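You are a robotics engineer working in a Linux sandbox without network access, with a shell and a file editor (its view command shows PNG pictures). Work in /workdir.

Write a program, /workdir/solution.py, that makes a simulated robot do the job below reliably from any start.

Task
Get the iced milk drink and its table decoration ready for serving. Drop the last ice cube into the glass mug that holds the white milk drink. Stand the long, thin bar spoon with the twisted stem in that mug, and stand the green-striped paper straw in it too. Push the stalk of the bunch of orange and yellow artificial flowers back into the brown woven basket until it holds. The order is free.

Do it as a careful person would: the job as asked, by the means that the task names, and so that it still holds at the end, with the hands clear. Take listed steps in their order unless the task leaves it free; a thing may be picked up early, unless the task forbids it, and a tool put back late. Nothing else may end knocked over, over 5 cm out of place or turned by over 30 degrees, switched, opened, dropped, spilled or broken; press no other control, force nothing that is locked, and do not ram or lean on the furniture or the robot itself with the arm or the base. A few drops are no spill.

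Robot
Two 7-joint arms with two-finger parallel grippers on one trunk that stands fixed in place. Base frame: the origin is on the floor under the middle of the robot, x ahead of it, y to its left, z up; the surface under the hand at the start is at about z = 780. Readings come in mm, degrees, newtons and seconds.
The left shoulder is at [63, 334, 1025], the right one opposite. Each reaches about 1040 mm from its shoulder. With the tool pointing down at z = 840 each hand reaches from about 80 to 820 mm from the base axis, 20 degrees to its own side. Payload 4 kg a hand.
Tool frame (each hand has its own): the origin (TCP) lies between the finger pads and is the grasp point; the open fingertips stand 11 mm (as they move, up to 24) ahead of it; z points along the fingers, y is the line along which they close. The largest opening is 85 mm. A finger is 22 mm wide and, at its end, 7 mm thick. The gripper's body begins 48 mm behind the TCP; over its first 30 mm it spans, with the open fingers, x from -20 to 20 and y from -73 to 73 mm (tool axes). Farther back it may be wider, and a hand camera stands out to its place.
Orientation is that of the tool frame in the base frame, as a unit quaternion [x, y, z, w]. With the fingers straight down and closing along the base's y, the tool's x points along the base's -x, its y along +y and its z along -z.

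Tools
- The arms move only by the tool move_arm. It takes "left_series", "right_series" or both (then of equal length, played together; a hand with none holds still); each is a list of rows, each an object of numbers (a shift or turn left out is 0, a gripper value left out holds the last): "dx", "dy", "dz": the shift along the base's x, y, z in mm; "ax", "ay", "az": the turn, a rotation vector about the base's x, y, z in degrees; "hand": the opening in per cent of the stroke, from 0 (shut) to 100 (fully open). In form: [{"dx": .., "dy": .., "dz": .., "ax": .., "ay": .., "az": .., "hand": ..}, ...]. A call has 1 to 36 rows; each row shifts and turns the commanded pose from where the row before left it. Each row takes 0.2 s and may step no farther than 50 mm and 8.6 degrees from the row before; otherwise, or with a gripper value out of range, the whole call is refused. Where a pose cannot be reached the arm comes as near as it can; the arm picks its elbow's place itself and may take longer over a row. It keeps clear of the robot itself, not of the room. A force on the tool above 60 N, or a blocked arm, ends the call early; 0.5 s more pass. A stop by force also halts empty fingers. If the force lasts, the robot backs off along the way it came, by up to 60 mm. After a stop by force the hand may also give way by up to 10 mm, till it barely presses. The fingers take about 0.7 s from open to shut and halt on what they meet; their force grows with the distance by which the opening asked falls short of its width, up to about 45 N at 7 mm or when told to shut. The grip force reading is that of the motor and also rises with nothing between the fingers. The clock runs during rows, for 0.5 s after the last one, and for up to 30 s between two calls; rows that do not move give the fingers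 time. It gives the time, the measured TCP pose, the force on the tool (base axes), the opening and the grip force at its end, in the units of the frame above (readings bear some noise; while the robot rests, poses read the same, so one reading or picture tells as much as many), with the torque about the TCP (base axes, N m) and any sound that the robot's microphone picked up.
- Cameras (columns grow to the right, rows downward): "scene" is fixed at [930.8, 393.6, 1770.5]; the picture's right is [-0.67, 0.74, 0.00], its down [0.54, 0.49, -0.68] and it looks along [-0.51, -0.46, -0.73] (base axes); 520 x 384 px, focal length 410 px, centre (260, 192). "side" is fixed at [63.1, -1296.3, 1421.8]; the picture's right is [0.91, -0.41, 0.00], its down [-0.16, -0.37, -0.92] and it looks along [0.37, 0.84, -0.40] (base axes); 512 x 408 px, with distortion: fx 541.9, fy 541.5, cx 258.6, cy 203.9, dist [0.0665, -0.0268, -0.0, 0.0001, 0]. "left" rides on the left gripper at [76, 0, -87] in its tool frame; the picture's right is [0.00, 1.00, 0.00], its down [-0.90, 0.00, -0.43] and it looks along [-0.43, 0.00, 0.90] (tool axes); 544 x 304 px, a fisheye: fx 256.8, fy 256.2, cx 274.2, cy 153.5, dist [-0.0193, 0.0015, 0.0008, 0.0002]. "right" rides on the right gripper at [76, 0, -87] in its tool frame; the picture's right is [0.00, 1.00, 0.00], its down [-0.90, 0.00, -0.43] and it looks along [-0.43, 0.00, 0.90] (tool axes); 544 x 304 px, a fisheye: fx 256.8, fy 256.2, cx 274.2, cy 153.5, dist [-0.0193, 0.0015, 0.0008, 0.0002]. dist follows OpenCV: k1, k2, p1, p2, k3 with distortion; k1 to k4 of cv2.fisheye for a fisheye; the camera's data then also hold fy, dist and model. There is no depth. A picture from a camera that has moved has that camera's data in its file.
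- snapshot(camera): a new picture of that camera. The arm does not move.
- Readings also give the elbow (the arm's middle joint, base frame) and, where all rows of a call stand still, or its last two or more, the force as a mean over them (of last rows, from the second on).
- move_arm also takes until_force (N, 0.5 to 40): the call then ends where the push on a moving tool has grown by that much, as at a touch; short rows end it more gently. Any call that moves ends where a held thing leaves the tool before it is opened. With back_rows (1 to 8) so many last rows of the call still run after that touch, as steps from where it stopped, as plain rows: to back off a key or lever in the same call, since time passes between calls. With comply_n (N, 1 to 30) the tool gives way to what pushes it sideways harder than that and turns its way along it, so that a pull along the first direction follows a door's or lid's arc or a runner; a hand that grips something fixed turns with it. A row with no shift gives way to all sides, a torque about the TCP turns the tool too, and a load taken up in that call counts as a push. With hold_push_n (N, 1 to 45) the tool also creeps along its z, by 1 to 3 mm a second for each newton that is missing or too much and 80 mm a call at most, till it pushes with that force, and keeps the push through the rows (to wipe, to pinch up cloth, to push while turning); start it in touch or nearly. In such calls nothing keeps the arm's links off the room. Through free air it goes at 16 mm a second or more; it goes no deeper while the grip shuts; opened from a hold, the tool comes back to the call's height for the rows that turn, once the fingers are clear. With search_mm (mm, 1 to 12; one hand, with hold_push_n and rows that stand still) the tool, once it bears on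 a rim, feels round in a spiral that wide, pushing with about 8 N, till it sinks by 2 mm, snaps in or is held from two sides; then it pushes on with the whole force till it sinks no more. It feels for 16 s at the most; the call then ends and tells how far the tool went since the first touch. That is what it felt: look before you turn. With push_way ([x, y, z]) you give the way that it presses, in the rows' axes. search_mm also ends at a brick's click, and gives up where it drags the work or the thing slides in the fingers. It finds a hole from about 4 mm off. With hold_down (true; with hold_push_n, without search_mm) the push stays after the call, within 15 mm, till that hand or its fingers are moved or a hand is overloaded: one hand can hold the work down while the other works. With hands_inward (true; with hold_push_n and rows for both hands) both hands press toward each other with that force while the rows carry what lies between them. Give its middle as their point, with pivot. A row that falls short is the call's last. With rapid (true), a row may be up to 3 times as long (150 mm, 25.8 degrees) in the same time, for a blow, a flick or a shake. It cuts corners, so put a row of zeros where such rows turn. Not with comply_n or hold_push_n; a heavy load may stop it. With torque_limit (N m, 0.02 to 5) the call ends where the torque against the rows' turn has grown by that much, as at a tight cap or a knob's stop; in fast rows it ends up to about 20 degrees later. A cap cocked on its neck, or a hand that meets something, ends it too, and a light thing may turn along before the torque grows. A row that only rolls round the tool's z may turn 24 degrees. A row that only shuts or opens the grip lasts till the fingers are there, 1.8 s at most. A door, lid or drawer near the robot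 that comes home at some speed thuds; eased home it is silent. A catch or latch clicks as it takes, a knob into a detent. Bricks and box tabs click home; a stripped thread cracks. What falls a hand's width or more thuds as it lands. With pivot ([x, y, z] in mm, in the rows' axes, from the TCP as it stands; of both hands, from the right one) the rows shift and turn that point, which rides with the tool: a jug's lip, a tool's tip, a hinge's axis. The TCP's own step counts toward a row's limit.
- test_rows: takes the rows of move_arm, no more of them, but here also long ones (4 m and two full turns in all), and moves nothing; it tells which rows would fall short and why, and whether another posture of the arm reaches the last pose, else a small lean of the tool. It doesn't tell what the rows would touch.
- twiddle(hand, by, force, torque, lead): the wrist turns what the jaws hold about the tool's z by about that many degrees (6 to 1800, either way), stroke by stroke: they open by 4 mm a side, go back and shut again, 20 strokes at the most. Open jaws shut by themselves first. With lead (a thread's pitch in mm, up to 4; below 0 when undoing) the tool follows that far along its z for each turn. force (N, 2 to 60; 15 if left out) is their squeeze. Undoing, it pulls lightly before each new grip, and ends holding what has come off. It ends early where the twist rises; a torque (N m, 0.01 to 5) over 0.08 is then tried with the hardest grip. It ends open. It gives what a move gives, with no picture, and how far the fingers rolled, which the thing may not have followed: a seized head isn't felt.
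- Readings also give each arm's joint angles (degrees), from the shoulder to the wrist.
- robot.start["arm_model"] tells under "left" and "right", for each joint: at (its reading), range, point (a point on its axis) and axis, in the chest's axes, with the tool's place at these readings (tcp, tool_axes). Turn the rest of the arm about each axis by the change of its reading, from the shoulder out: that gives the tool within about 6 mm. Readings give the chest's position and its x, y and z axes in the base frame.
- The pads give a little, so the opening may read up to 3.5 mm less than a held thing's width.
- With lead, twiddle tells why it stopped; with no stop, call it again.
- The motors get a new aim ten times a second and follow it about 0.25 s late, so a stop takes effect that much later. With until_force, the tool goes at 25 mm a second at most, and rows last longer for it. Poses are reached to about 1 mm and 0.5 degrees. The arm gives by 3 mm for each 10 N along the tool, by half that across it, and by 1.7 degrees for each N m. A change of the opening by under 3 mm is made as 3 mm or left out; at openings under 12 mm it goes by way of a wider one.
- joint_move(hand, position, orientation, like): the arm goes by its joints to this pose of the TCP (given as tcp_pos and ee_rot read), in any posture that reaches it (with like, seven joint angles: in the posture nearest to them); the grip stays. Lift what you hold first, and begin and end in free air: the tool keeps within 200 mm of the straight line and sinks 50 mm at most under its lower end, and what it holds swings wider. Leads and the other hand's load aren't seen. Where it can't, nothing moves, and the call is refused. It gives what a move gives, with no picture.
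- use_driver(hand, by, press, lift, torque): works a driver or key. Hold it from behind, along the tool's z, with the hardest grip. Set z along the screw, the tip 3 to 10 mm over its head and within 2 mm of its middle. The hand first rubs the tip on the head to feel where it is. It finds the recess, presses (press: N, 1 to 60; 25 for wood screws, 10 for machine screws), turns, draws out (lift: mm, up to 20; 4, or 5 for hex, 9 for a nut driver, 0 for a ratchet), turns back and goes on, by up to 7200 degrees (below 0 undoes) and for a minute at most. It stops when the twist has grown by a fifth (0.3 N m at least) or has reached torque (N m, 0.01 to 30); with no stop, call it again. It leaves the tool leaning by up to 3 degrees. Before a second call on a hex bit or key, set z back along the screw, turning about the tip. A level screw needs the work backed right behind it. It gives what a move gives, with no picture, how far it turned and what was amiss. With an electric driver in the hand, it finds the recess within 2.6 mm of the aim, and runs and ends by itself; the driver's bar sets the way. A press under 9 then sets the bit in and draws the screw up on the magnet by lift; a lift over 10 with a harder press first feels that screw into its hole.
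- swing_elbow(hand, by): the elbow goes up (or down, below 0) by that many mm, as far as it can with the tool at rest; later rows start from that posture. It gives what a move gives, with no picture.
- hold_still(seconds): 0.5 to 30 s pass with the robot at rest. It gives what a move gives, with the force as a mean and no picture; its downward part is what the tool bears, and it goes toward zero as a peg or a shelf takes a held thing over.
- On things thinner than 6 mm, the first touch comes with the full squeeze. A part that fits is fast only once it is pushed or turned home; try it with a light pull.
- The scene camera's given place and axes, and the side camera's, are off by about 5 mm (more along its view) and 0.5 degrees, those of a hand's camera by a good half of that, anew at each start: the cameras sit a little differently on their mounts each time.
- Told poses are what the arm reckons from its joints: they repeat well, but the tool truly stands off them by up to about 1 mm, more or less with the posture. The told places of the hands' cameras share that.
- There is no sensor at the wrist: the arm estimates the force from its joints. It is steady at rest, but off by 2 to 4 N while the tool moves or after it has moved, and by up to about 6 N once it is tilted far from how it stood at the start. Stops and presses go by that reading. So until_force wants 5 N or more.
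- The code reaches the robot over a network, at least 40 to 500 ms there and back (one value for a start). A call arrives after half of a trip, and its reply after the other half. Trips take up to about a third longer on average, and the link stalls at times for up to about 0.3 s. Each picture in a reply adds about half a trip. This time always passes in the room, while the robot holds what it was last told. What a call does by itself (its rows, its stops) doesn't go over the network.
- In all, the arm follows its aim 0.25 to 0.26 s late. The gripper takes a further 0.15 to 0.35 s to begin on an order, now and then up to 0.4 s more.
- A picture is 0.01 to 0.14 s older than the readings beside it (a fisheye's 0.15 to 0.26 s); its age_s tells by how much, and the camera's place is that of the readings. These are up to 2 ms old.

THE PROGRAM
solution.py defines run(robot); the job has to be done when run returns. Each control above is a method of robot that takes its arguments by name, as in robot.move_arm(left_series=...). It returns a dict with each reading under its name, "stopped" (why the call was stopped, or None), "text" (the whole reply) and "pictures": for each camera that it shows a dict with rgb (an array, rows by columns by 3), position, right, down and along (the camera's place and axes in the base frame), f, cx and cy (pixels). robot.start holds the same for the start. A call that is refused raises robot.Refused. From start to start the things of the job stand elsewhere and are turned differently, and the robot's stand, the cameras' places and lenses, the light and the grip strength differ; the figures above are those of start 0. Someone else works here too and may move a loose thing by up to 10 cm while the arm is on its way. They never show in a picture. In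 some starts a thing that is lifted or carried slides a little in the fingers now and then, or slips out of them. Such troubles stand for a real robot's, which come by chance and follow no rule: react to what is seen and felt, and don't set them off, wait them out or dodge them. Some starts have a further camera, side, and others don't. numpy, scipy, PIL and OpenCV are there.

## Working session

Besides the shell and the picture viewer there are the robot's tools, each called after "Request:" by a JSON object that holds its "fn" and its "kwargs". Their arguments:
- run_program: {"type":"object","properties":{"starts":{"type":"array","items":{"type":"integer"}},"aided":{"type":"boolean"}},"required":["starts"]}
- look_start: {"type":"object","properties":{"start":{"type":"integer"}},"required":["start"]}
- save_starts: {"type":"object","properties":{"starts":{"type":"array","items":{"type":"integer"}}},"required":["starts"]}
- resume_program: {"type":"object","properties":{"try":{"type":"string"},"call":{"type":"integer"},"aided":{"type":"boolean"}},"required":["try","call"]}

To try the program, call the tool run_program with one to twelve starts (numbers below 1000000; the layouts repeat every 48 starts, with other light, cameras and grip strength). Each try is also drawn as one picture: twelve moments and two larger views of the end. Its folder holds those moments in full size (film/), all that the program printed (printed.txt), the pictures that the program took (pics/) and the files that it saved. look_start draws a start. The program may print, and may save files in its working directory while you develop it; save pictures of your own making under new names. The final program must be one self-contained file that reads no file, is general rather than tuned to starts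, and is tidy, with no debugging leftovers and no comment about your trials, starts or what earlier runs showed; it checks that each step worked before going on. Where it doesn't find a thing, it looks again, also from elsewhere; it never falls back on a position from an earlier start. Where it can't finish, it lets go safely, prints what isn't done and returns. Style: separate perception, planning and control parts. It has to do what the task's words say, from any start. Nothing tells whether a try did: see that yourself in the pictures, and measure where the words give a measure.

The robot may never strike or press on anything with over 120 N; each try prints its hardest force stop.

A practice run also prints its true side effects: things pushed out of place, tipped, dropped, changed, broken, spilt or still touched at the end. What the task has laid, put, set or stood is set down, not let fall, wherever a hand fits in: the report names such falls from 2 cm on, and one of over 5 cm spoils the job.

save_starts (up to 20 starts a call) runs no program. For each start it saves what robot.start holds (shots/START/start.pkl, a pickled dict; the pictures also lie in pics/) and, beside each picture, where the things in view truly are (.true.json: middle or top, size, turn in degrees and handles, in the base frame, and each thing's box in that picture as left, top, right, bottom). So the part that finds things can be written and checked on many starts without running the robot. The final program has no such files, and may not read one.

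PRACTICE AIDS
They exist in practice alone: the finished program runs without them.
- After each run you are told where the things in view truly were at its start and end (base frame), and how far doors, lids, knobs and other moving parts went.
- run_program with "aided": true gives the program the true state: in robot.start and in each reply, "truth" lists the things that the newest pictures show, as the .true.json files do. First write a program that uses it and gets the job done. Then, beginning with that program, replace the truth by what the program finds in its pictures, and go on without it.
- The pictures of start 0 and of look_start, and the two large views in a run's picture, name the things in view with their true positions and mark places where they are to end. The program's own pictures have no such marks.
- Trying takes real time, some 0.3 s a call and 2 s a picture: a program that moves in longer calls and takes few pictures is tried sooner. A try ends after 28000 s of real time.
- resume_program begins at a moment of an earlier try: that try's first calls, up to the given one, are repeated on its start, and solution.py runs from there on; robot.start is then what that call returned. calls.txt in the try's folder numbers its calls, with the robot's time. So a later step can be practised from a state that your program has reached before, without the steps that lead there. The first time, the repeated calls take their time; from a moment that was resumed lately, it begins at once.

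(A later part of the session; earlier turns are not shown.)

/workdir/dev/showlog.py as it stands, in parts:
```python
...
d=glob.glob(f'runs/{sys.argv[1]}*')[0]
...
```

```bash
cd /workdir && ls && ls src dev && cat src/a_head.py
```

```text
dev
pics
runs
shots
solution.py
src
start0
tmp
dev:
b.sh
base0.py
cam.py
devtools.py
e1.py
e10.py
e11.py
e12.py
e13.py
e14.py
e15.py
e16.py
e17.py
e2.py
e3.py
e4.py
e5.py
e6.py
e7.py
e8.py
e9.py
fl.py
hull.py
kin.py
load.py
mock.py
mont.py
showlog.py
summ.py
t1.py
t2.py
t3.py
t4.py
t5.py
t6.py
t7.py

src:
a_head.py
c_plan.py
d_control.py
"""Serve the iced milk drink: ice cube, straw and bar spoon into the mug, flowers into the basket.

Lengths are in mm, angles in degrees, forces in N; places are in the robot's base frame.
The file has four parts: geometry, perception, planning and control, followed by the job itself.
"""
import math
from dataclasses import dataclass, field

import cv2
import numpy as np
from scipy import ndimage, optimize
from scipy.spatial.transform import Rotation

TABLE = 780.0
UP = np.array([0.0, 0.0, 1.0])
HANDS = ("left", "right")
CAMERA_AT = np.array([76.0, 0.0, -87.0])
CAMERA_PITCH = 25.5


class Trouble(Exception):
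    """A step did not work out; the message says what was seen or felt."""


# ======================================================================================
# Geometry
# ======================================================================================

def unit(v):
    v = np.asarray(v, float)
    return v / np.linalg.norm(v, axis=-1, keepdims=True)


def norm(v):
    return np.linalg.norm(v, axis=-1)


def heading(azimuth, rise=0.0):
    """Unit vector with this compass direction and this angle above the horizontal."""
    a, e = math.radians(azimuth), math.radians(rise)
    return np.array([math.cos(a) * math.cos(e), math.sin(a) * math.cos(e), math.sin(e)])


def azimuth_of(v):
    return math.degrees(math.atan2(v[1], v[0]))


def angle_between(a, b):
    return math.degrees(math.acos(np.clip(unit(a) @ unit(b), -1, 1)))


def at_height(p, z):
    return np.array([p[0], p[1], z])


def turn(axis, degrees):
    return Rotation.from_rotvec(unit(axis) * degrees, degrees=True).as_matrix()


def frame(z, x):
    """Rotation matrix with this z axis, and its x axis as near to x as it can be."""
    z, x = unit(z), np.asarray(x, float)
    x = unit(x - z * (x @ z))
    return np.column_stack([x, np.cross(z, x), z])


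@dataclass
class Pose:
    p: np.ndarray
    R: np.ndarray

    @staticmethod
    def placing(local, point, R):
        """The pose with orientation R that puts a point given in tool axes at a place in the room."""
        return Pose(np.asarray(point, float) - R @ np.asarray(local, float), R)

    @staticmethod
    def looking(eye, target, top):
        """The pose that puts the hand camera at eye, aimed at target, the picture's top toward top."""
        return Pose.placing(CAMERA_AT, eye, frame(target - eye, top) @ turn([0, 1, 0], CAMERA_PITCH))

    def to_room(self, local):
        return np.asarray(local, float) @ self.R.T + self.p

    def to_tool(self, point):
        return (np.asarray(point, float) - self.p) @ self.R

    def shifted(self, by):
        return Pose(self.p + by, self.R)

    def steps_to(self, goal, shift, angle):
        """Evenly spaced poses after this one up to goal, no farther apart than shift and angle."""
        vector = Rotation.from_matrix(goal.R @ self.R.T).as_rotvec()
        count = max(1, math.ceil(norm(goal.p - self.p) / shift), math.ceil(math.degrees(norm(vector)) / angle))
        return [Pose(self.p + (goal.p - self.p) * t, Rotation.from_rotvec(vector * t).as_matrix() @ self.R)
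                for t in np.arange(1, count + 1) / count]
```

```bash
cd /workdir && cat src/c_plan.py
```

```text
# ======================================================================================
# Planning
# ======================================================================================

class Arm:
    """Kinematics of one arm; every method takes many postures at once."""

    def __init__(self, model, chest, chest_axes):
        self.at = np.radians(model["at"])
        self.low, self.high = np.array(model["range"]).T
        self.points = np.array(model["point"] + [model["tcp"]]) @ chest_axes + chest
        self.axes = unit(np.array(model["axis"]) @ chest_axes)
        self.tool = (np.array(model["tool_axes"]) @ chest_axes).T
        self.skews = [np.cross(np.eye(3), axis) for axis in self.axes]
        self.shoulder = self.points[1]

    def chain(self, q):
        """Places of the joints and the TCP, the joints' axes, and the tool's orientation."""
        q = np.radians(np.atleast_2d(q)) - self.at
        sines, versines = np.sin(q)[..., None, None], 1 - np.cos(q)[..., None, None]
        rotation, points, axes = np.eye(3), [np.tile(self.points[0], (len(q), 1))], []
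        for j, skew in enumerate(self.skews):
            rotation = rotation @ (np.eye(3) + sines[:, j] * skew + versines[:, j] * (skew @ skew))
            axes.append(rotation @ self.axes[j])
            points.append(points[-1] + rotation @ (self.points[j + 1] - self.points[j]))
        return np.stack(points, 1), np.stack(axes, 1), rotation @ self.tool

    def pose(self, q):
        points, _, tool = self.chain(q)
        return Pose(points[0, -1], tool[0])

    def solve(self, p, R, q, rounds, margin):
        """Least joint motion from each posture to its pose, and whether the pose was reached."""
        for i in range(rounds + 1):
            points, axes, tool = self.chain(q)
            twist = Rotation.from_matrix(R @ tool.transpose(0, 2, 1)).as_rotvec()
            miss = np.hstack([(p - points[:, -1]) / 300, twist])
            if i == rounds:
                return q, norm(miss) < 0.004
            jacobian_t = np.concatenate([np.cross(axes, points[:, -1:] - points[:, :-1]) / 300, axes], 2)
            damping = (1e-4 + 0.05 * norm(miss) ** 2)[:, None, None] * np.eye(6)
            step = jacobian_t @ np.linalg.solve(jacobian_t.transpose(0, 2, 1) @ jacobian_t + damping, miss[..., None])
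            q = np.clip(q + np.degrees(step[..., 0]), self.low + margin, self.high - margin)

    def slack(self, q):
        """Distance to the nearest joint limit."""
        return np.minimum(q - self.low, self.high - q).min(-1)


def hand_balls(opening):
    """Balls (x, y, z, radius in tool axes) that cover the hand, its camera and the wrist."""
    side = opening / 2
    pairs = [(0, side + 3, 11, 12), (0, side + 6, -10, 14), (0, side + 12, -32, 22), (0, side / 3 + 41, -64, 23),
             (58, 28, -160, 24)]
    singles = [(0, 0, -80, 40), (0, 0, -120, 44), (0, 0, -165, 48), (0, 0, -215, 48), (0, 0, -265, 48),
               (84, 0, -100, 23), (55, 0, -118, 16), (-42, 0, -105, 27)]
    return np.array(pairs + [(x, -y, z, r) for x, y, z, r in pairs] + singles, float)


def rod_balls(a, b, radius):
    """Balls along the line from a to b."""
    count = max(2, math.ceil(norm(np.subtract(b, a)) / max(radius, 15)) + 1)
    return np.column_stack([np.linspace(a, b, count), np.full(count, radius)])


@dataclass
class Room:
    """What one arm has to keep clear of, and what it carries."""
    other_arm: np.ndarray
    things: np.ndarray
    load: np.ndarray = field(default_factory=lambda: np.zeros((0, 4)))
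    opening: float = 85.0
    berth: float = 35.0


class Planner:
    """Chooses postures and finds ways between them."""

    CRUISE = TABLE + 160
    UNSEEN = TABLE + 80
    STAND = TABLE - 35
    CEILING = TABLE + 680
    FARTHEST = 1060.0
    LINK_RADIUS = 55.0
    POST_RADIUS = 35.0
    WEIGHTS = np.array([1.0, 1.0, 0.7, 0.7, 0.6, 0.6, 0.5])

    def __init__(self, start):
        chest, axes = np.array(start["chest position"]), np.array(start["chest axes"])
        self.arms = {hand: Arm(start["arm_model"][hand], chest, axes) for hand in HANDS}
        self.random = np.random.default_rng(0)

    def balls(self, hand, q, opening=85.0, load=np.zeros((0, 4))):
        """Centres and radii of the balls of the links, the hand and the load, and how many are of the links."""
        points, _, tool = self.arms[hand].chain(q)
        shoulder, elbow, wrist = points[:, 1:2], points[:, 3:4], points[:, 5:6]
        links = np.concatenate([shoulder + (elbow - shoulder) * np.linspace(0, 1, 7)[:, None],
                                elbow + (wrist - elbow) * np.linspace(0.2, 1, 5)[:, None]], 1)
        local = np.vstack([hand_balls(opening), load])
        carried = local[:, :3] @ tool.transpose(0, 2, 1) + points[:, -1:]
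        radii = np.concatenate([np.full(links.shape[1], self.LINK_RADIUS), local[:, 3]])
        return np.concatenate([links, carried], 1), radii, links.shape[1]

    def column(self, hand):
        shoulder = self.arms[hand].shoulder
        return rod_balls(at_height(shoulder, self.STAND), shoulder, self.LINK_RADIUS)

    def whole_arm(self, hand, q, opening=85.0, load=np.zeros((0, 4))):
        centres, radii, _ = self.balls(hand, q, opening, load)
        return np.vstack([np.column_stack([centres[0], radii]), self.column(hand)])

    def gap(self, hand, q, room, cruising):
        """Least free space of each posture; only a cruising hand has to stay above all that stands on the table."""
        centres, radii, links = self.balls(hand, q, room.opening, room.load)
        lowest, over_table = centres[..., 2] - radii, centres[..., 0] + radii > 200
        floor = np.full(len(radii), self.CRUISE if cruising else self.UNSEEN)
        if not cruising:
            floor[links:] = np.where(np.vstack([hand_balls(0), room.load])[:, 2] > -200, -np.inf, self.UNSEEN - 20)

        def apart(part, balls):
            if not len(balls):
                return np.full(len(centres), np.inf)
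            offsets = centres[:, part, None] - balls[..., :3]
            return (norm(offsets) - radii[part, None] - balls[..., 3]).min((1, 2))

        upper_arm = np.concatenate([centres[:, None, :6], np.full((len(centres), 1, 6, 1), self.LINK_RADIUS)], -1)
        return np.min([(lowest - np.where(over_table, floor, self.STAND + 20)).min(1),
                       self.CEILING - centres[:, links, 2],
                       (self.FARTHEST - centres[..., 0] - radii).min(1) + (0 if cruising else 100),
                       (norm(centres[..., :2]) - radii - self.POST_RADIUS).min(1) - 25,
                       apart(slice(None), room.other_arm) - (35 if cruising else room.berth),
                       apart(slice(None) if cruising else slice(len(radii) - len(room.load)), room.things),
                       apart(slice(links - 2, None), self.column(hand)) - 20,
                       apart(slice(links, None), upper_arm) - 15], 0)

    def follow(self, hand, q, paths, room):
        """Least joint slack and least free space when each posture is led along its list of poses by rows."""
        arm, length = self.arms[hand], max(map(len, paths))
        slack, gap = arm.slack(q), np.full(len(q), np.inf)
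        for i in range(length):
            poses = [path[min(i, len(path) - 1)] for path in paths]
            q, reached = arm.solve(np.array([s.p for s in poses]), np.array([s.R for s in poses]), q, 4, 0)
            slack = np.where(reached, np.minimum(slack, arm.slack(q)), -1)
            gap = np.minimum(gap, self.gap(hand, q, room, False))
        return q, slack, gap

    def choose(self, hand, q_now, options, room, tries=600):
        """Ranks (option, posture) pairs. An option is (cost, poses): the arm cruises to the first pose and goes
        through the others by rows."""
        arm = self.arms[hand]
        each = max(6, tries // len(options))
        index = np.repeat(np.arange(len(options)), each)
        seeds = self.random.uniform(arm.low + 15, arm.high - 15, (len(index), 7))
        seeds[::each] = q_now
        seeds[1::each] = q_now + self.random.normal(0, 25, (len(options), 7))
        first = [poses[0] for _, poses in options]
        q, reached = arm.solve(np.array([s.p for s in first])[index], np.array([s.R for s in first])[index],
                               seeds, 30, 4)
        q, index = q[reached], index[reached]
        if len(q):
            clear = self.gap(hand, q, room, True) > 0
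            q, index = q[clear], index[clear]
        if not len(q):
            return []
        paths = {i: self.rows_of(options[i][1]) for i in set(index)}
        _, slack, gap = self.follow(hand, q, [paths[i] for i in index], room)
        elbow = arm.chain(q)[0][:, 3, 2]
        cost = (np.array([options[i][0] for i in index]) + 0.25 * norm((q - q_now) * self.WEIGHTS)
                + 4 * np.maximum(0, 18 - slack) + 3 * np.maximum(0, 25 - gap) + 0.1 * np.maximum(0, 1200 - elbow))
        return [(index[k], q[k], cost[k]) for k in np.argsort(cost) if slack[k] > 2 and gap[k] > 0]

    @staticmethod
    def rows_of(poses):
        return poses[:1] + [step for a, b in zip(poses, poses[1:]) for step in a.steps_to(b, 30, 8)]

    def route(self, hand, start, goal, room):
        """Postures between which the joints can turn evenly without touching anything, or None."""
        arm = self.arms[hand]
        least = min(0.0, self.gap(hand, start, room, True)[0] - 1)

        def free(a, b):
            count = int(np.abs(b - a).max() / 3) + 2
            return self.gap(hand, np.linspace(a, b, count), room, True).min() >= least

        if free(start, goal):
            return [start, goal]
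        trees = [[start], [goal]]
        parents = [[None], [None]]

        def grow(side, target):
            near = int(np.argmin(norm((np.array(trees[side]) - target) * self.WEIGHTS)))
            way = target - trees[side][near]
            new = trees[side][near] + way * min(1, 40 / max(norm(way), 1e-6))
            if not free(trees[side][near], new):
                return None
            trees[side].append(new)
            parents[side].append(near)
            return new

        def branch(side):
            nodes, i = [], len(trees[side]) - 1
            while i is not None:
                nodes.append(trees[side][i])
                i = parents[side][i]
            return nodes

        for i in range(400):
            target = start + (goal - start) * self.random.random() + self.random.normal(0, 20 + i / 5, 7)
            new = grow(i % 2, np.clip(target, arm.low + 5, arm.high - 5))
            met = new
            while met is not None:
                met = grow(1 - i % 2, new)
                if met is not None and np.allclose(met, new):
                    return self.shortened(branch(0)[::-1] + branch(1)[1:], free)
        return None

    @staticmethod
    def shortened(path, free):
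        short, i = [path[0]], 0
        while i < len(path) - 1:
            i = next(j for j in range(len(path) - 1, i, -1) if j == i + 1 or free(path[i], path[j]))
            short.append(path[i])
        return short

    def hops(self, hand, path):
        """Cuts a route into pieces over which the tool stays near its straight line."""
        arm, cut = self.arms[hand], []

        def split(a, b):
            track = arm.chain(np.linspace(a, b, 9))[0][:, -1]
            if np.abs(b - a).max() > 60 or norm(track - np.linspace(track[0], track[-1], 9)).max() > 35:
                split(a, (a + b) / 2)
                split((a + b) / 2, b)
            else:
                cut.append(b)

        for a, b in zip(path, path[1:]):
            split(a, b)
        return cut
```

```bash
cd /workdir && cat src/d_control.py && cat dev/b.sh dev/devtools.py dev/fl.py
```

```text
# ======================================================================================
# Control
# ======================================================================================

class Robot:
    """Moves the arms, keeps the latest readings and knows what each hand carries."""

    STROKE = 85.0

    def __init__(self, robot):
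        self.robot = robot
        self.reading = robot.start
        self.planner = Planner(robot.start)
        self.aim = {hand: self.pose(hand) for hand in HANDS}
        self.load = {hand: np.zeros((0, 4)) for hand in HANDS}

    def pose(self, hand):
        rotation = Rotation.from_quat(self.reading[hand + "_ee_rot"]).as_matrix()
        return Pose(np.array(self.reading[hand + "_tcp_pos"]), rotation)

    def joints(self, hand):
        return np.array(self.reading[hand + "_joint angles"])

    def width(self, hand):
        return self.reading[hand + "_width"]

    def force(self, hand):
        return np.array(self.reading[hand + "_wrist_force"])

    def room(self, hand, things, opening=None):
        other = other_hand(hand)
        return Room(self.planner.whole_arm(other, self.joints(other), self.width(other), self.load[other]), things, self.load[hand],
                    self.width(hand) if opening is None else opening)

    def send(self, hand, rows, **options):
        self.reading = self.robot.move_arm(**{hand + "_series": rows}, **options)
        trace("rows", hand, len(rows), options, self.reading)  # DEV
        return self.reading["stopped"]

    def move(self, hand, *goals, step=30.0, **options):
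        """Leads the tool through the poses by rows; gives the reason if it was stopped."""
        poses = [self.aim[hand]]
        for goal in goals:
            poses += poses[-1].steps_to(goal, step, min(8.0, step / 3))
        rows = []
        for a, b in zip(poses, poses[1:]):
            values = np.concatenate([b.p - a.p, Rotation.from_matrix(b.R @ a.R.T).as_rotvec(degrees=True)])
            rows.append(dict(zip(("dx", "dy", "dz", "ax", "ay", "az"), map(float, values))))
        for first in range(0, len(rows), 36):
            stopped = self.send(hand, rows[first:first + 36], **options)
            if stopped:
                self.aim[hand] = self.pose(hand)
                return stopped
        self.aim[hand] = poses[-1]
        return None

    def grip(self, hand, opening):
        self.send(hand, [{"hand": float(np.clip(100 * opening / self.STROKE, 0, 100))}])
        return self.width(hand)

    def hop(self, hand, q):
        """Goes to a nearby posture by the joints, or by rows where that is refused; tells whether it got there."""
        goal = self.planner.arms[hand].pose(q)
        try:
            self.reading = self.robot.joint_move(hand=hand, position=goal.p.tolist(), like=q.tolist(),
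                                                 orientation=Rotation.from_matrix(goal.R).as_quat().tolist())
            trace("hop", hand, np.abs(self.joints(hand) - q).max().round(1), "", self.reading)  # DEV
            self.aim[hand] = self.pose(hand) if self.reading["stopped"] else goal
        except self.robot.Refused:
            trace("refused")  # DEV
            self.move(hand, goal)
        return np.abs(self.joints(hand) - q).max() < 20 and norm(self.pose(hand).p - goal.p) < 10

    def travel(self, hand, options, things, opening=None):
        """Cruises to the first pose of the best option that can be reached, and gives that option's number."""
        for _ in range(4):
            ranked = self.planner.choose(hand, self.joints(hand), options, self.room(hand, things, opening))
            trace("ranked", hand, len(options), [(int(i), round(c)) for i, _, c in ranked[:4]])  # DEV
            for index, posture, _ in ranked[:5]:
                path = self.planner.route(hand, self.joints(hand), posture, self.room(hand, things))
                if path is None:
                    continue
                if all(self.hop(hand, q) for q in self.planner.hops(hand, path)):
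                    return index
                break
        raise Trouble(f"the {hand} arm finds no way to where it is needed")


def other_hand(hand):
    return HANDS[1 - HANDS.index(hand)]


#!/bin/bash
cat src/a_head.py src/c_plan.py src/d_control.py dev/devtools.py dev/fl.py dev/$1.py > solution.py
import pickle, time, os
LOG=[]
def trace(*a):
    if a and isinstance(a[-1],dict) and 'clock' in a[-1]:
        r=a[-1]; h=a[1]
        extra=[l for l in r['text'].split('\n') if not l.startswith(('left_','right_','chest','clock','left joints','right joints'))]
        print(f"[{r['clock']:.1f}]",*[x for x in a[:-1] if x not in ('',{})],'p',r[h+'_tcp_pos'],'q',[round(x) for x in r[h+'_joint angles']],'F',r[h+'_wrist_force'],'w',r[h+'_width'],r[h+'_grip_force'],*extra)
    else: print('   ',*a)
def truth(r):
    T={}
    for x in r.get('truth',[]):
        if 'centre' in x: T[x['name']]=x
        else: T[x['name']+'_top']=x
    return T
def snap(bot,c,tag='',keep=True):
    r=bot.robot.snapshot(camera=c); LOG.append((tag,c,r)); pickle.dump(LOG,open('log.pkl','wb')); return r
def tell(r,*names):
    T=truth(r)
    for n,t in T.items():
        if any(k in n for k in names): print('    TRUTH',n,t.get('centre',t.get('top')),t.get('yaw'),t.get('tilt'))
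NONE=np.zeros((0,4))
def fixstart(robot):
    if 'arm_model' not in robot.start: robot.start['arm_model']=pickle.load(open('/workdir/shots/0/start.pkl','rb'))['arm_model']
def why(bot,hand,q):
    a=bot.pose(hand); b=bot.planner.arms[hand].pose(q)
    v=np.concatenate([b.p-a.p,Rotation.from_matrix(b.R@a.R.T).as_rotvec(degrees=True)])
    r=bot.robot.test_rows(**{hand+'_series':[dict(zip(("dx","dy","dz","ax","ay","az"),map(float,v)))]})
    P=bot.planner.arms[hand].chain(q)[0][0]
    return f"q {np.round(q)} p {np.round(b.p)} z {np.round(b.R[:,2],2)} elbow {np.round(P[3])} wrist {np.round(P[5])} :: {r['text']}"
def variant():
    n=int(open('/workdir/tmp/variant').read()); open('/workdir/tmp/variant','w').write(str(n+1)); return n
FC=np.array([11.2,10.8,75.])   # box centre in (u,v,s) from the tip
def flower_rest(T):
    """tip and (u,v,s) axes of the lying bunch"""
    t=T['artificial flower bunch']; c=np.array(t['centre']); best=None
    for up in np.arange(-180,180,1.):
        a=heading(0,90-t['tilt']); u0=unit(UP-a*(UP@a)); u=turn(a,-up)@u0; F=np.column_stack([u,np.cross(a,u),a])
        x=turn(a,102.5)@u; y=np.cross(a,x); ext=(133*abs(x[2])+173*abs(y[2])+150*a[2])/2
        e=abs(784+(F@FC)[2]-c[2])+0.3*abs(ext-(t['foot_top_z'][1]-c[2]))
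        if best is None or e<best[0]: best=(e,up,turn(UP,t['yaw']-azimuth_of(x))@F)
    e,up,F=best
    return Pose(c-F@FC,F),up
def flower_expect(F):
    x=F.R@turn(UP,102.5)[:,0]
    return F.to_room(FC).round(0),round(azimuth_of(x)),round(angle_between(F.R[:,2],UP))
def rec(bot,tag,pic=False,hand='left'):
    r=bot.reading; t=truth(r); f=t.get('artificial flower bunch',{}); b=t.get('woven flower basket',{})
    print(tag,r[hand+'_tcp_pos'],r[hand+'_wrist_force'],r[hand+'_width'],f.get('centre'),f.get('yaw'),f.get('tilt'),b.get('centre'),(r['stopped'] or '')[:50],[l for l in r['text'].split('\n') if not l.startswith(('left','right','chest','clock','stopped'))])
    if pic: snap(bot,hand,tag)
def true_things(T):
    m=T['glass mug']['centre']; t=T.get('clear plastic tub',{'centre':[0,0,0]})['centre']
    return np.array([[m[0],m[1],860,85.]]+[[t[0]+dx,t[1]+dy,800,50] for dx in (-50,0,50) for dy in (-85,-30,30,85)])
def flower_upright(T):
    f=T['artificial flower bunch']; R=turn(UP,f['yaw']-102.5)
    return Pose(np.array(f['centre'])-R@FC,R)
BALL=np.array([17.3,-9.3,139.5])
```

```bash
cd /workdir && cat dev/e16.py dev/e17.py dev/mock.py dev/cam.py
```

```text
def run(robot):
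    global trace
    fixstart(robot); bot=Robot(robot); T=truth(robot.start)
    tr=trace; trace=lambda *a:None
    V=variant()
    F=flower_upright(T); ball=F.to_room(BALL); print(V,ball)
    bot.grip('right',60)
    pitch=(85,45,35)[V]; opts=[]
    for az in range(-30,181,15):
        z=heading(az,-pitch); G=Pose.placing([0,0,18],ball,frame(z,heading(az,90-pitch)))
        opts.append((abs(az-40)/3,[G.shifted(-z*110),G]))
    bot.load['left']=NONE
    oroom=bot.room
    def room(*a):
        r=oroom(*a); r.berth=10; return r
    bot.room=room
    k=bot.travel('right',opts,NONE); G=opts[k][1][1]; z=G.R[:,2]; print('az',-30+15*k)
    snap(bot,'right','hover')
    bot.move('right',G,step=15); rec(bot,'at',True,'right')
    bot.grip('right',0); rec(bot,'pinch',True,'right')
    bot.grip('left',22); rec(bot,'left open')
    P=bot.aim['left']
    for d in (30,70,130): bot.move('left',P.shifted(-P.R[:,2]*d),step=15); rec(bot,f'left back {d}',d==130)
    bot.move('right',G.shifted(-UP*45),step=5,until_force=8); rec(bot,'down',False,'right')
    bot.move('right',bot.aim['right'].shifted(-UP*30),step=3,until_force=40); rec(bot,'press',False,'right'); snap(bot,'left')
    bot.move('right',bot.pose('right').shifted(UP*1),step=5); rec(bot,'ease',False,'right')
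    bot.grip('right',60); bot.move('right',bot.aim['right'].shifted(-z*100)); rec(bot,'off',False,'right')
def run(robot):
    global trace
    fixstart(robot); bot=Robot(robot); T=truth(robot.start)
    tr=trace; trace=lambda *a:None
    def r(tag,name,pic=True):
        x=snap(bot,'right',tag) if pic else bot.reading; t=truth(x).get(name,{}); R=bot.reading
        print(tag,R['right_tcp_pos'],R['right_wrist_force'],R['right_width'],t.get('centre'),t.get('yaw'),t.get('tilt'),(R['stopped'] or '')[:60],[l for l in R['text'].split('\n') if not l.startswith(('left','right','chest','clock','stopped'))])
    bot.travel('left',[(0,[Pose(np.array([350,480,1150.]),frame(-UP,[-1,0,0]))])],NONE)
    mug=at_height(T['glass mug_top']['top'],912); things=true_things(T)
    c=T['ice cube']; opts=[]
    for k in range(4):
        h=heading(c['yaw']+90*k)
        for tilt in (0,15,25,35):
            for sg in (1,-1):
                z=heading(c['yaw']+90*k,tilt-90); G=Pose.placing([0,0,14],np.array(c['centre'])+UP*3,frame(z,sg*h))
                opts.append((tilt/2,[G.shifted(-z*190),G,G.shifted(UP*170)]))
    bot.grip('right',45); k=bot.travel('right',opts,things); _,G,L=opts[k][1]; r('ice hover','ice cube')
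    bot.move('right',G.shifted(-G.R[:,2]*50)); r('ice near','ice cube')
    bot.move('right',G,step=10); bot.grip('right',0); r('ice shut','ice cube')
    bot.move('right',L,step=20); r('ice up','ice cube')
    opts=[(t,[Pose.placing([0,0,14],mug+UP*h,frame(heading(45,t-90),heading(az))) for h in (70,-25)]) for az in range(0,360,45) for t in (0,12)]
    k=bot.travel('right',opts,things); r('over mug','ice cube'); A,B=opts[k][1]
    bot.move('right',B,step=15); bot.grip('right',35); r('dropped','ice cube'); bot.move('right',A.shifted(UP*60)); r('above','ice cube')
    for name,hold,length,azs in (('paper straw',165,197,(0,15,-15)),('bar spoon',180,290,(75,90,60))):
        s=T[name]; opts=[]; c=at_height(s['centre'],783)
        for sg in ((1,-1) if 'straw' in name else (1,)):
            d=heading(s['yaw'])*sg; g=c+d*(length/2-hold)
            for flip in (1,-1):
                G=Pose.placing([0,0,23.7],at_height(g,780.8),frame(-UP,-d*flip)); opts.append((0 if flip>0 else 50,[G.shifted(UP*180),G],G.to_tool(g+d*hold),d@G.R))
        bot.grip('right',26); k=bot.travel('right',[o[:2] for o in opts],things); _,(A,G),end,down=opts[k]; r('hover',name)
        bot.move('right',G.shifted(UP*15)); bot.move('right',G,step=5); r('at',name); bot.grip('right',0); r('shut',name,False)
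        bot.move('right',A,step=20); r('up',name)
        bot.load['right']=rod_balls(end,end-down*length,8); opts=[]; R0=frame(-down,[0,0,1])
        for az in azs:
            axis=heading(az,90-25); R=frame(axis,heading(az,-25))@R0.T; foot=at_height(mug-heading(az)*24,793)
            P=Pose.placing(end,foot,R); opts.append((0,[P.shifted(axis*150+UP*40),P.shifted(axis*150),P,P.shifted(-P.R[:,2]*80)]))
        k=bot.travel('right',opts,things); A,B,P,E=opts[k][1]; r('over mug',name)
        bot.move('right',B,P.shifted(unit(B.p-P.p)*40),step=20); bot.move('right',P,step=8,until_force=5); r('in',name)
        bot.grip('right',22); r('open',name,False); bot.load['right']=NONE; bot.move('right',E,E.shifted(UP*100)); r('away',name)
    snap(bot,'side')
"""ideal kinematic stand-in, to catch planner failures before a real try:  python dev/mock.py START"""
import sys,pickle,json,runpy,os,copy
import numpy as np
from scipy.spatial.transform import Rotation
G=runpy.run_path('/workdir/solution.py')
class Mock:
    class Refused(Exception): pass
    def __init__(s,n):
        s.start=pickle.load(open(f'/workdir/shots/{n}/start.pkl','rb'))
        s.start['truth']=json.load(open(f'/workdir/shots/{n}/pics/000_scene.true.json'))['things']
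        s.pl=G['Planner'](s.start); s.r=dict(s.start)
    def put(s,h,q):
        P=s.pl.arms[h].pose(q); s.r=dict(s.r); s.r[h+'_joint angles']=list(q); s.r[h+'_tcp_pos']=list(P.p); s.r[h+'_ee_rot']=list(Rotation.from_matrix(P.R).as_quat()); return s.r
    def move_arm(s,left_series=None,right_series=None,**k):
        for h,rows in (('left',left_series),('right',right_series)):
            if not rows: continue
            q=np.array([s.r[h+'_joint angles']]); P=s.pl.arms[h].pose(q[0]); p,R=P.p,P.R
            for r in rows:
                p=p+[r.get(k,0) for k in ('dx','dy','dz')]; R=Rotation.from_rotvec([r.get(k,0) for k in ('ax','ay','az')],degrees=True).as_matrix()@R
                q,ok=s.pl.arms[h].solve(p[None],R[None],q,5,0)
                if not ok[0]: print('MOCK short',h)
                if 'hand' in r: s.r[h+'_width']=max(8.5,r['hand']*.85)
            s.put(h,q[0])
        return s.r
    def joint_move(s,hand,position,orientation,like): return s.put(hand,np.array(like))
    def snapshot(s,camera): return s.r
    def hold_still(s,seconds): return s.r
os.chdir('/workdir/tmp')
G['run'](Mock(int(sys.argv[1])))
import numpy as np, cv2, json, pickle
from PIL import Image, ImageDraw
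class View:
    def __init__(s,p):
        s.rgb=p['rgb']; s.c=np.array(p['position'],float)
        M=np.column_stack([p['right'],p['down'],p['along']]); U,_,Vt=np.linalg.svd(M); s.R=U@Vt
        s.f=np.array([p['f'],p.get('fy',p['f'])]); s.pp=np.array([p['cx'],p['cy']]); s.model=p.get('model'); s.k=np.array(p.get('dist',[0]*5),float)
    def project(s,P):
        Q=(np.asarray(P,float)-s.c)@s.R
        r=np.hypot(Q[...,0],Q[...,1])+1e-9
        if s.model=='fisheye':
            t=np.arctan2(r,Q[...,2]); t2=t*t; k=s.k
            d=t*(1+t2*(k[0]+t2*(k[1]+t2*(k[2]+t2*k[3]))))
        else:
            t=r/Q[...,2]; t2=t*t; d=t*(1+t2*(s.k[0]+t2*s.k[1]))
        return Q[...,:2]*(d/r)[...,None]*s.f+s.pp
    def ray(s,uv):
        m=(np.asarray(uv,float)-s.pp)/s.f; d=np.linalg.norm(m,axis=-1)+1e-12; t=d.copy(); k=s.k
        for _ in range(8):
            t2=t*t
            t=d/(1+t2*(k[0]+t2*(k[1]+t2*(k[2]+t2*k[3])))) if s.model=='fisheye' else d/(1+t2*(k[0]+t2*k[1]))
        if s.model!='fisheye': t=np.arctan(t)
        return np.concatenate([m*(np.sin(t)/d)[...,None],np.cos(t)[...,None]],-1)@s.R.T
    def on(s,uv,z):
        r=s.ray(uv); return s.c+r*((z-s.c[2])/r[...,2])[...,None]
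def tri(obs):
    A=np.zeros((3,3)); b=np.zeros(3)
    for v,uv in obs:
        r=v.ray(uv); M=np.eye(3)-np.outer(r,r); A+=M; b+=M@v.c
    P=np.linalg.solve(A,b); return P,[np.round(v.project(P)-uv,1) for v,uv in obs]
def crop(v,uv,r=50,sc=6,gamma=1.0,grid=True):
    x0,y0=int(uv[0]-r),int(uv[1]-r)
    a=((v.rgb/255.)**gamma*255).astype(np.uint8)
    im=Image.fromarray(a).crop((x0,y0,x0+2*r,y0+2*r)).resize((2*r*sc,2*r*sc),Image.BICUBIC)
    d=ImageDraw.Draw(im)
    if grid:
      for x in range((x0//10+1)*10,x0+2*r,10): d.line([((x-x0+.5)*sc,0),((x-x0+.5)*sc,6)],fill='yellow'); d.text(((x-x0)*sc-5,7),str(x),fill='yellow')
      for y in range((y0//10+1)*10,y0+2*r,10): d.line([(0,(y-y0+.5)*sc),(6,(y-y0+.5)*sc)],fill='yellow'); d.text((8,(y-y0)*sc-3),str(y),fill='yellow')
    return np.array(im)
```

```bash
cd /workdir && cat dev/mont.py dev/showlog.py dev/load.py dev/e8.py dev/e9.py; python -c "
import json;d=json.load(open('shots/1/pics/000_scene.true.json'))
for t in d['things']: print(t)
print({k:v for k,v in d.items() if k!='things'})"
```

```text
import sys, numpy as np
from PIL import Image, ImageDraw
def mont(files, out, cols=3, scale=1.0, labels=None):
    ims=[Image.open(f).convert('RGB') if isinstance(f,str) else Image.fromarray(f) for f in files]
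    ims=[im.resize((int(im.width*scale),int(im.height*scale)),Image.LANCZOS) for im in ims]
    w=max(i.width for i in ims); h=max(i.height for i in ims)
    rows=(len(ims)+cols-1)//cols
    M=Image.new('RGB',(w*cols,h*rows))
    for k,im in enumerate(ims):
        if labels: ImageDraw.Draw(im).text((3,3),str(labels[k]),fill=(255,255,0))
        M.paste(im,((k%cols)*w,(k//cols)*h))
    M.save(out)
if __name__=='__main__':
    mont(sys.argv[4:],sys.argv[1],int(sys.argv[2]),float(sys.argv[3]),[a.split('/')[-1] for a in sys.argv[4:]])
import pickle,sys,glob
sys.path.insert(0,'dev')
from mont import mont
import numpy as np
d=glob.glob(f'runs/{sys.argv[1]}*')[0]
L=pickle.load(open(d+'/log.pkl','rb'))
print([(k,t,c) for k,(t,c,r) in enumerate(L)])
idx=eval(sys.argv[2]); L=[L[i] for i in idx]
g=float(sys.argv[5]) if len(sys.argv)>5 else 1
mont([((r['pictures'][c]['rgb']/255.)**g*255).astype(np.uint8) for t,c,r in L],'tmp/m.png',int(sys.argv[3]),float(sys.argv[4]),[t for t,c,r in L])
import glob,sys
sys.path.insert(0,'/workdir/dev')
for f in sorted(glob.glob('/workdir/src/*.py')): exec(compile(open(f).read(),f,'exec'))
exec(open('/workdir/dev/devtools.py').read())
np.set_printoptions(precision=2,suppress=True,linewidth=200)
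def start(n): return pickle.load(open(f'/workdir/shots/{n}/start.pkl','rb'))
def run(robot):
    global trace
    fixstart(robot); bot=Robot(robot); T=truth(robot.start)
    tr=trace; trace=lambda *a:None
    Planner.UNSEEN=TABLE+40
    tip,a=flower_truth(T); psi,phi=-45,15
    G=flower_grasp2(tip,a,39,phi,psi,19)
    out=turn(a,psi)@unit(UP-a*(UP@a)); d=unit(a*0.5-out*0.86)
    back=G.shifted(-d*50); hov=back.shifted([0,0,160])
    bot.grip('left',22)
    bot.travel('left',[(0,[hov,back,G,G.shifted(UP*200)])],NONE)
    bot.move('left',back); bot.move('left',G,step=10); tell(bot.reading,'bunch')
    bot.grip('left',0); tell(bot.reading,'bunch'); print(bot.width('left'))
    bot.move('left',G.shifted(UP*200),step=10); tell(snap(bot,'left','up'),'bunch')
    tl=G.to_tool(tip); al=a@G.R; print('tip local',tl,al)
    bot.load['left']=np.array([[*(tl+al*100),85.]])
    hole=at_height(T['woven flower basket']['centre'],842)
    R0=frame(al,[0,0,1])
    opts=[]
    for az in range(-90,31,10):
        R=frame(UP,heading(az))@R0.T
        opts.append((abs(az+50)/2,[Pose.placing(tl,hole+UP*h,R) for h in (170,0)]))
    k=bot.travel('left',opts,NONE); print('az',-90+10*k)
    P=opts[k][1][1]
    bot.move('left',P.shifted(UP*45),step=10); tell(snap(bot,'left','hover'),'bunch')
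    az=-90+10*k
    for vaz,el,dist in ((az-90,12,270),(az-130,12,270),(az-60,30,290)):
        t=hole+UP*55
        try: bot.travel('right',[(-abs(r)/3,[Pose.looking(t+heading(vaz,el)*dist+UP*170,t+UP*170,turn(heading(vaz,el),r)@heading(vaz,el+90)),Pose.looking(t+heading(vaz,el)*dist,t,turn(heading(vaz,el),r)@heading(vaz,el+90))]) for r in (180,150,-150,120,-120)],NONE)
        except Trouble: print('no view',vaz,el); continue
        A=bot.aim['right']; bot.move('right',A.shifted(-UP*170))
        snap(bot,'right',f'{vaz} {el}'); bot.move('right',A)
    print(bot.reading['text'])
def run(robot):
    global trace
    fixstart(robot); bot=Robot(robot); T=truth(robot.start)
    tr=trace; trace=lambda *a:None
    Planner.UNSEEN=TABLE+40
    tl=np.array([-37.67,0,29.09]); al=np.array([.9659,0,-.2588]); R0=frame(al,[0,0,1])
    bot.move('left',bot.aim['left'].shifted(UP*130),step=10)
    hole=at_height(T['woven flower basket']['centre'],842)
    opts=[]
    for az in range(-90,31,10):
        R=frame(UP,heading(az))@R0.T
        opts.append((abs(az+50)/2,[Pose.placing(tl+[0.65,-1,2.4],hole+UP*h,R) for h in (170,-10)]))
    k=bot.travel('left',opts,true_things(T)); print('az',-90+10*k)
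    P=opts[k][1][1].shifted(UP*10)
    for h in (45,10,3):
        bot.move('left',P.shifted(UP*h),step=10); rec(bot,str(h),h==3)
    for h in range(0,-17,-2):
        bot.move('left',P.shifted(UP*h)); rec(bot,str(h),h in (-4,))
        if abs(bot.force('left')[2])>15: break
    snap(bot,'left','end')
{'name': 'ice cube', 'centre': [822.0, -324.0, 796.0], 'size': [25.0, 25.0, 22.0], 'yaw': 143.0, 'tilt': 0, 'foot_top_z': [785.0, 807.0], 'box': [76, 241, 88, 252]}
{'name': 'glass mug', 'centre': [404.0, 84.0, 846.0], 'size': [137.0, 88.0, 132.0], 'yaw': -79.0, 'tilt': 0, 'foot_top_z': [780.0, 912.0], 'box': [275, 227, 324, 291]}
{'name': 'bar spoon', 'centre': [357.0, -211.0, 784.0], 'size': [290.0, 24.0, 7.0], 'yaw': 102.0, 'tilt': 0, 'foot_top_z': [780.0, 787.0], 'handles': [[366.0, -254.0, 783.0]], 'box': [216, 199, 278, 233]}
{'name': 'glass mug', 'top': [399.0, 107.0, 791.0], 'size': [51.0, 51.0], 'yaw': -79.0}
{'name': 'paper straw', 'centre': [450.0, -405.0, 783.0], 'size': [197.0, 6.0, 6.0], 'yaw': -70.0, 'tilt': 0, 'foot_top_z': [780.0, 786.0], 'box': [172, 189, 215, 209]}
{'name': 'woven flower basket', 'centre': [570.0, -158.0, 826.0], 'size': [111.0, 111.0, 93.0], 'yaw': 78.0, 'tilt': 0, 'foot_top_z': [780.0, 873.0], 'box': [171, 214, 212, 259]}
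{'name': 'artificial flower bunch', 'centre': [478.0, 254.0, 836.0], 'size': [133.0, 173.0, 150.0], 'yaw': -138.0, 'tilt': 55, 'foot_top_z': [715.0, 957.0], 'box': [281, 286, 344, 345]}
{'name': 'clear plastic tub', 'centre': [700.0, 50.0, 812.0], 'size': [251.0, 178.0, 64.0], 'yaw': -88.0, 'tilt': 0, 'foot_top_z': [780.0, 844.0], 'box': [122, 256, 240, 367]}
{'name': 'coconut jelly', 'centre': [699.0, 50.0, 790.0], 'corners': [[774.0, -53.0, 797.0], [765.0, 159.0, 797.0], [626.0, 153.0, 797.0], [635.0, -59.0, 797.0]], 'top_z': 797.0, 'box': [132, 273, 235, 367]}
{'time_s': 0.0}
```

View /workdir/start0/pics/000_scene.png

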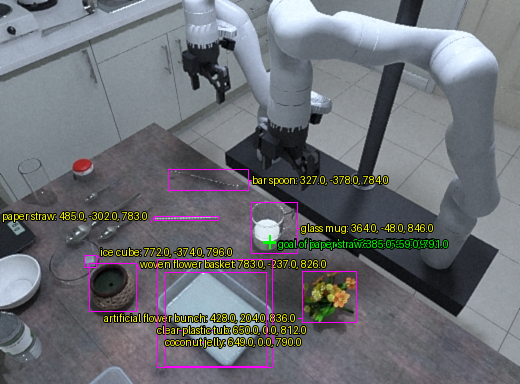

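```bash
cd /workdir && sed -i 's/k=bot.travel(.right.,opts,things); r(.over mug.,.ice cube.)/k=bot.travel("right",opts,things[1:]); r("over mug","ice cube")/; s/k=bot.travel(.right.,opts,things); A,B,P,E/k=bot.travel("right",opts,things[1:]); A,B,P,E/' dev/e17.py && grep -n "things\[1" dev/e17.py | cut -c1-120 && bash dev/b.sh e17 && python dev/mock.py 1 | cut -c1-150
```

```text
22:    k=bot.travel("right",opts,things[1:]); r("over mug","ice cube"); A,B=opts[k][1]
37:        k=bot.travel("right",opts,things[1:]); A,B,P,E=opts[k][1]; r('over mug',name)
ice hover [np.float64(753.1463379918009), np.float64(-272.11504412931276), np.float64(983.8867885554766)] [0.0, 0.0, 0.0] 44.99999999999999 [822.0, -3
ice near [np.float64(800.3988511346811), np.float64(-307.72236678566725), np.float64(857.0036983703451)] [0.0, 0.0, 0.0] 44.99999999999999 [822.0, -32
ice shut [np.float64(817.2747486857098), np.float64(-320.4392677343653), np.float64(811.6883090185125)] [0.0, 0.0, 0.0] 8.5 [822.0, -324.0, 796.0] 143
ice up [np.float64(817.2747486856882), np.float64(-320.4392677343681), np.float64(981.6883090185041)] [0.0, 0.0, 0.0] 8.5 [822.0, -324.0, 796.0] 143.0
over mug [np.float64(398.99999999999994), np.float64(107.00000000000024), np.float64(996.0)] [0.0, 0.0, 0.0] 8.5 [822.0, -324.0, 796.0] 143.0 0  []
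dropped [np.float64(398.99999999999983), np.float64(106.99999999999986), np.float64(900.9999999999999)] [0.0, 0.0, 0.0] 35.0 [822.0, -324.0, 796.0] 14
above [np.float64(398.9999999999989), np.float64(106.99999999999893), np.float64(1055.999999999999)] [0.0, 0.0, 0.0] 35.0 [822.0, -324.0, 796.0] 143.0
hover [np.float64(427.2556604688431), np.float64(-342.51044071773697), np.float64(984.4999999999998)] [0.0, 0.0, 0.0] 26.0 [450.0, -405.0, 783.0] -70.
at [np.float64(427.25566046884313), np.float64(-342.5104407177371), np.float64(804.5000000000002)] [0.0, 0.0, 0.0] 26.0 [450.0, -405.0, 783.0] -70.0 0
shut [np.float64(427.25566046884325), np.float64(-342.5104407177372), np.float64(804.5)] [0.0, 0.0, 0.0] 8.5 [450.0, -405.0, 783.0] -70.0 0  []
up [np.float64(427.25566046884313), np.float64(-342.51044071773725), np.float64(984.5000000000003)] [0.0, 0.0, 0.0] 8.5 [450.0, -405.0, 783.0] -70.0 0
over mug [np.float64(488.63913502703235), np.float64(107.00000000000001), np.float64(1127.5732455439697)] [0.0, 0.0, 0.0] 8.5 [450.0, -405.0, 783.0] -
in [np.float64(425.24639576592745), np.float64(107.00000000000013), np.float64(951.6270774884715)] [0.0, 0.0, 0.0] 8.5 [450.0, -405.0, 783.0] -70.0 0 
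open [np.float64(425.24639576592745), np.float64(107.00000000000013), np.float64(951.6270774884715)] [0.0, 0.0, 0.0] 22.0 [450.0, -405.0, 783.0] -70.0
away [np.float64(352.74177280299546), np.float64(106.99999999999993), np.float64(1085.4365384277273)] [0.0, 0.0, 0.0] 22.0 [450.0, -405.0, 783.0] -70.
hover [np.float64(364.2769091786218), np.float64(-245.23516602568318), np.float64(984.4999999999998)] [0.0, 0.0, 0.0] 26.0 [357.0, -211.0, 784.0] 102.
at [np.float64(364.2769091786213), np.float64(-245.23516602568347), np.float64(804.5)] [0.0, 0.0, 0.0] 26.0 [357.0, -211.0, 784.0] 102.0 0  []
shut [np.float64(364.2769091786213), np.float64(-245.23516602568327), np.float64(804.4999999999998)] [0.0, 0.0, 0.0] 8.5 [357.0, -211.0, 784.0] 102.0 
up [np.float64(364.2769091786214), np.float64(-245.2351660256832), np.float64(984.4999999999995)] [0.0, 0.0, 0.0] 8.5 [357.0, -211.0, 784.0] 102.0 0  
over mug [np.float64(399.00000000000006), np.float64(202.97840895314283), np.float64(1141.1678623495195)] [0.0, 0.0, 0.0] 8.5 [357.0, -211.0, 784.0] 1
in [np.float64(398.99999999999955), np.float64(139.58566969203773), np.float64(965.2216942940212)] [0.0, 0.0, 0.0] 8.5 [357.0, -211.0, 784.0] 102.0 0 
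open [np.float64(398.9999999999993), np.float64(139.58566969203753), np.float64(965.2216942940212)] [0.0, 0.0, 0.0] 22.0 [357.0, -211.0, 784.0] 102.0 
away [np.float64(398.99999999999903), np.float64(67.0810467291056), np.float64(1099.0311552332769)] [0.0, 0.0, 0.0] 22.0 [357.0, -211.0, 784.0] 102.0 
```

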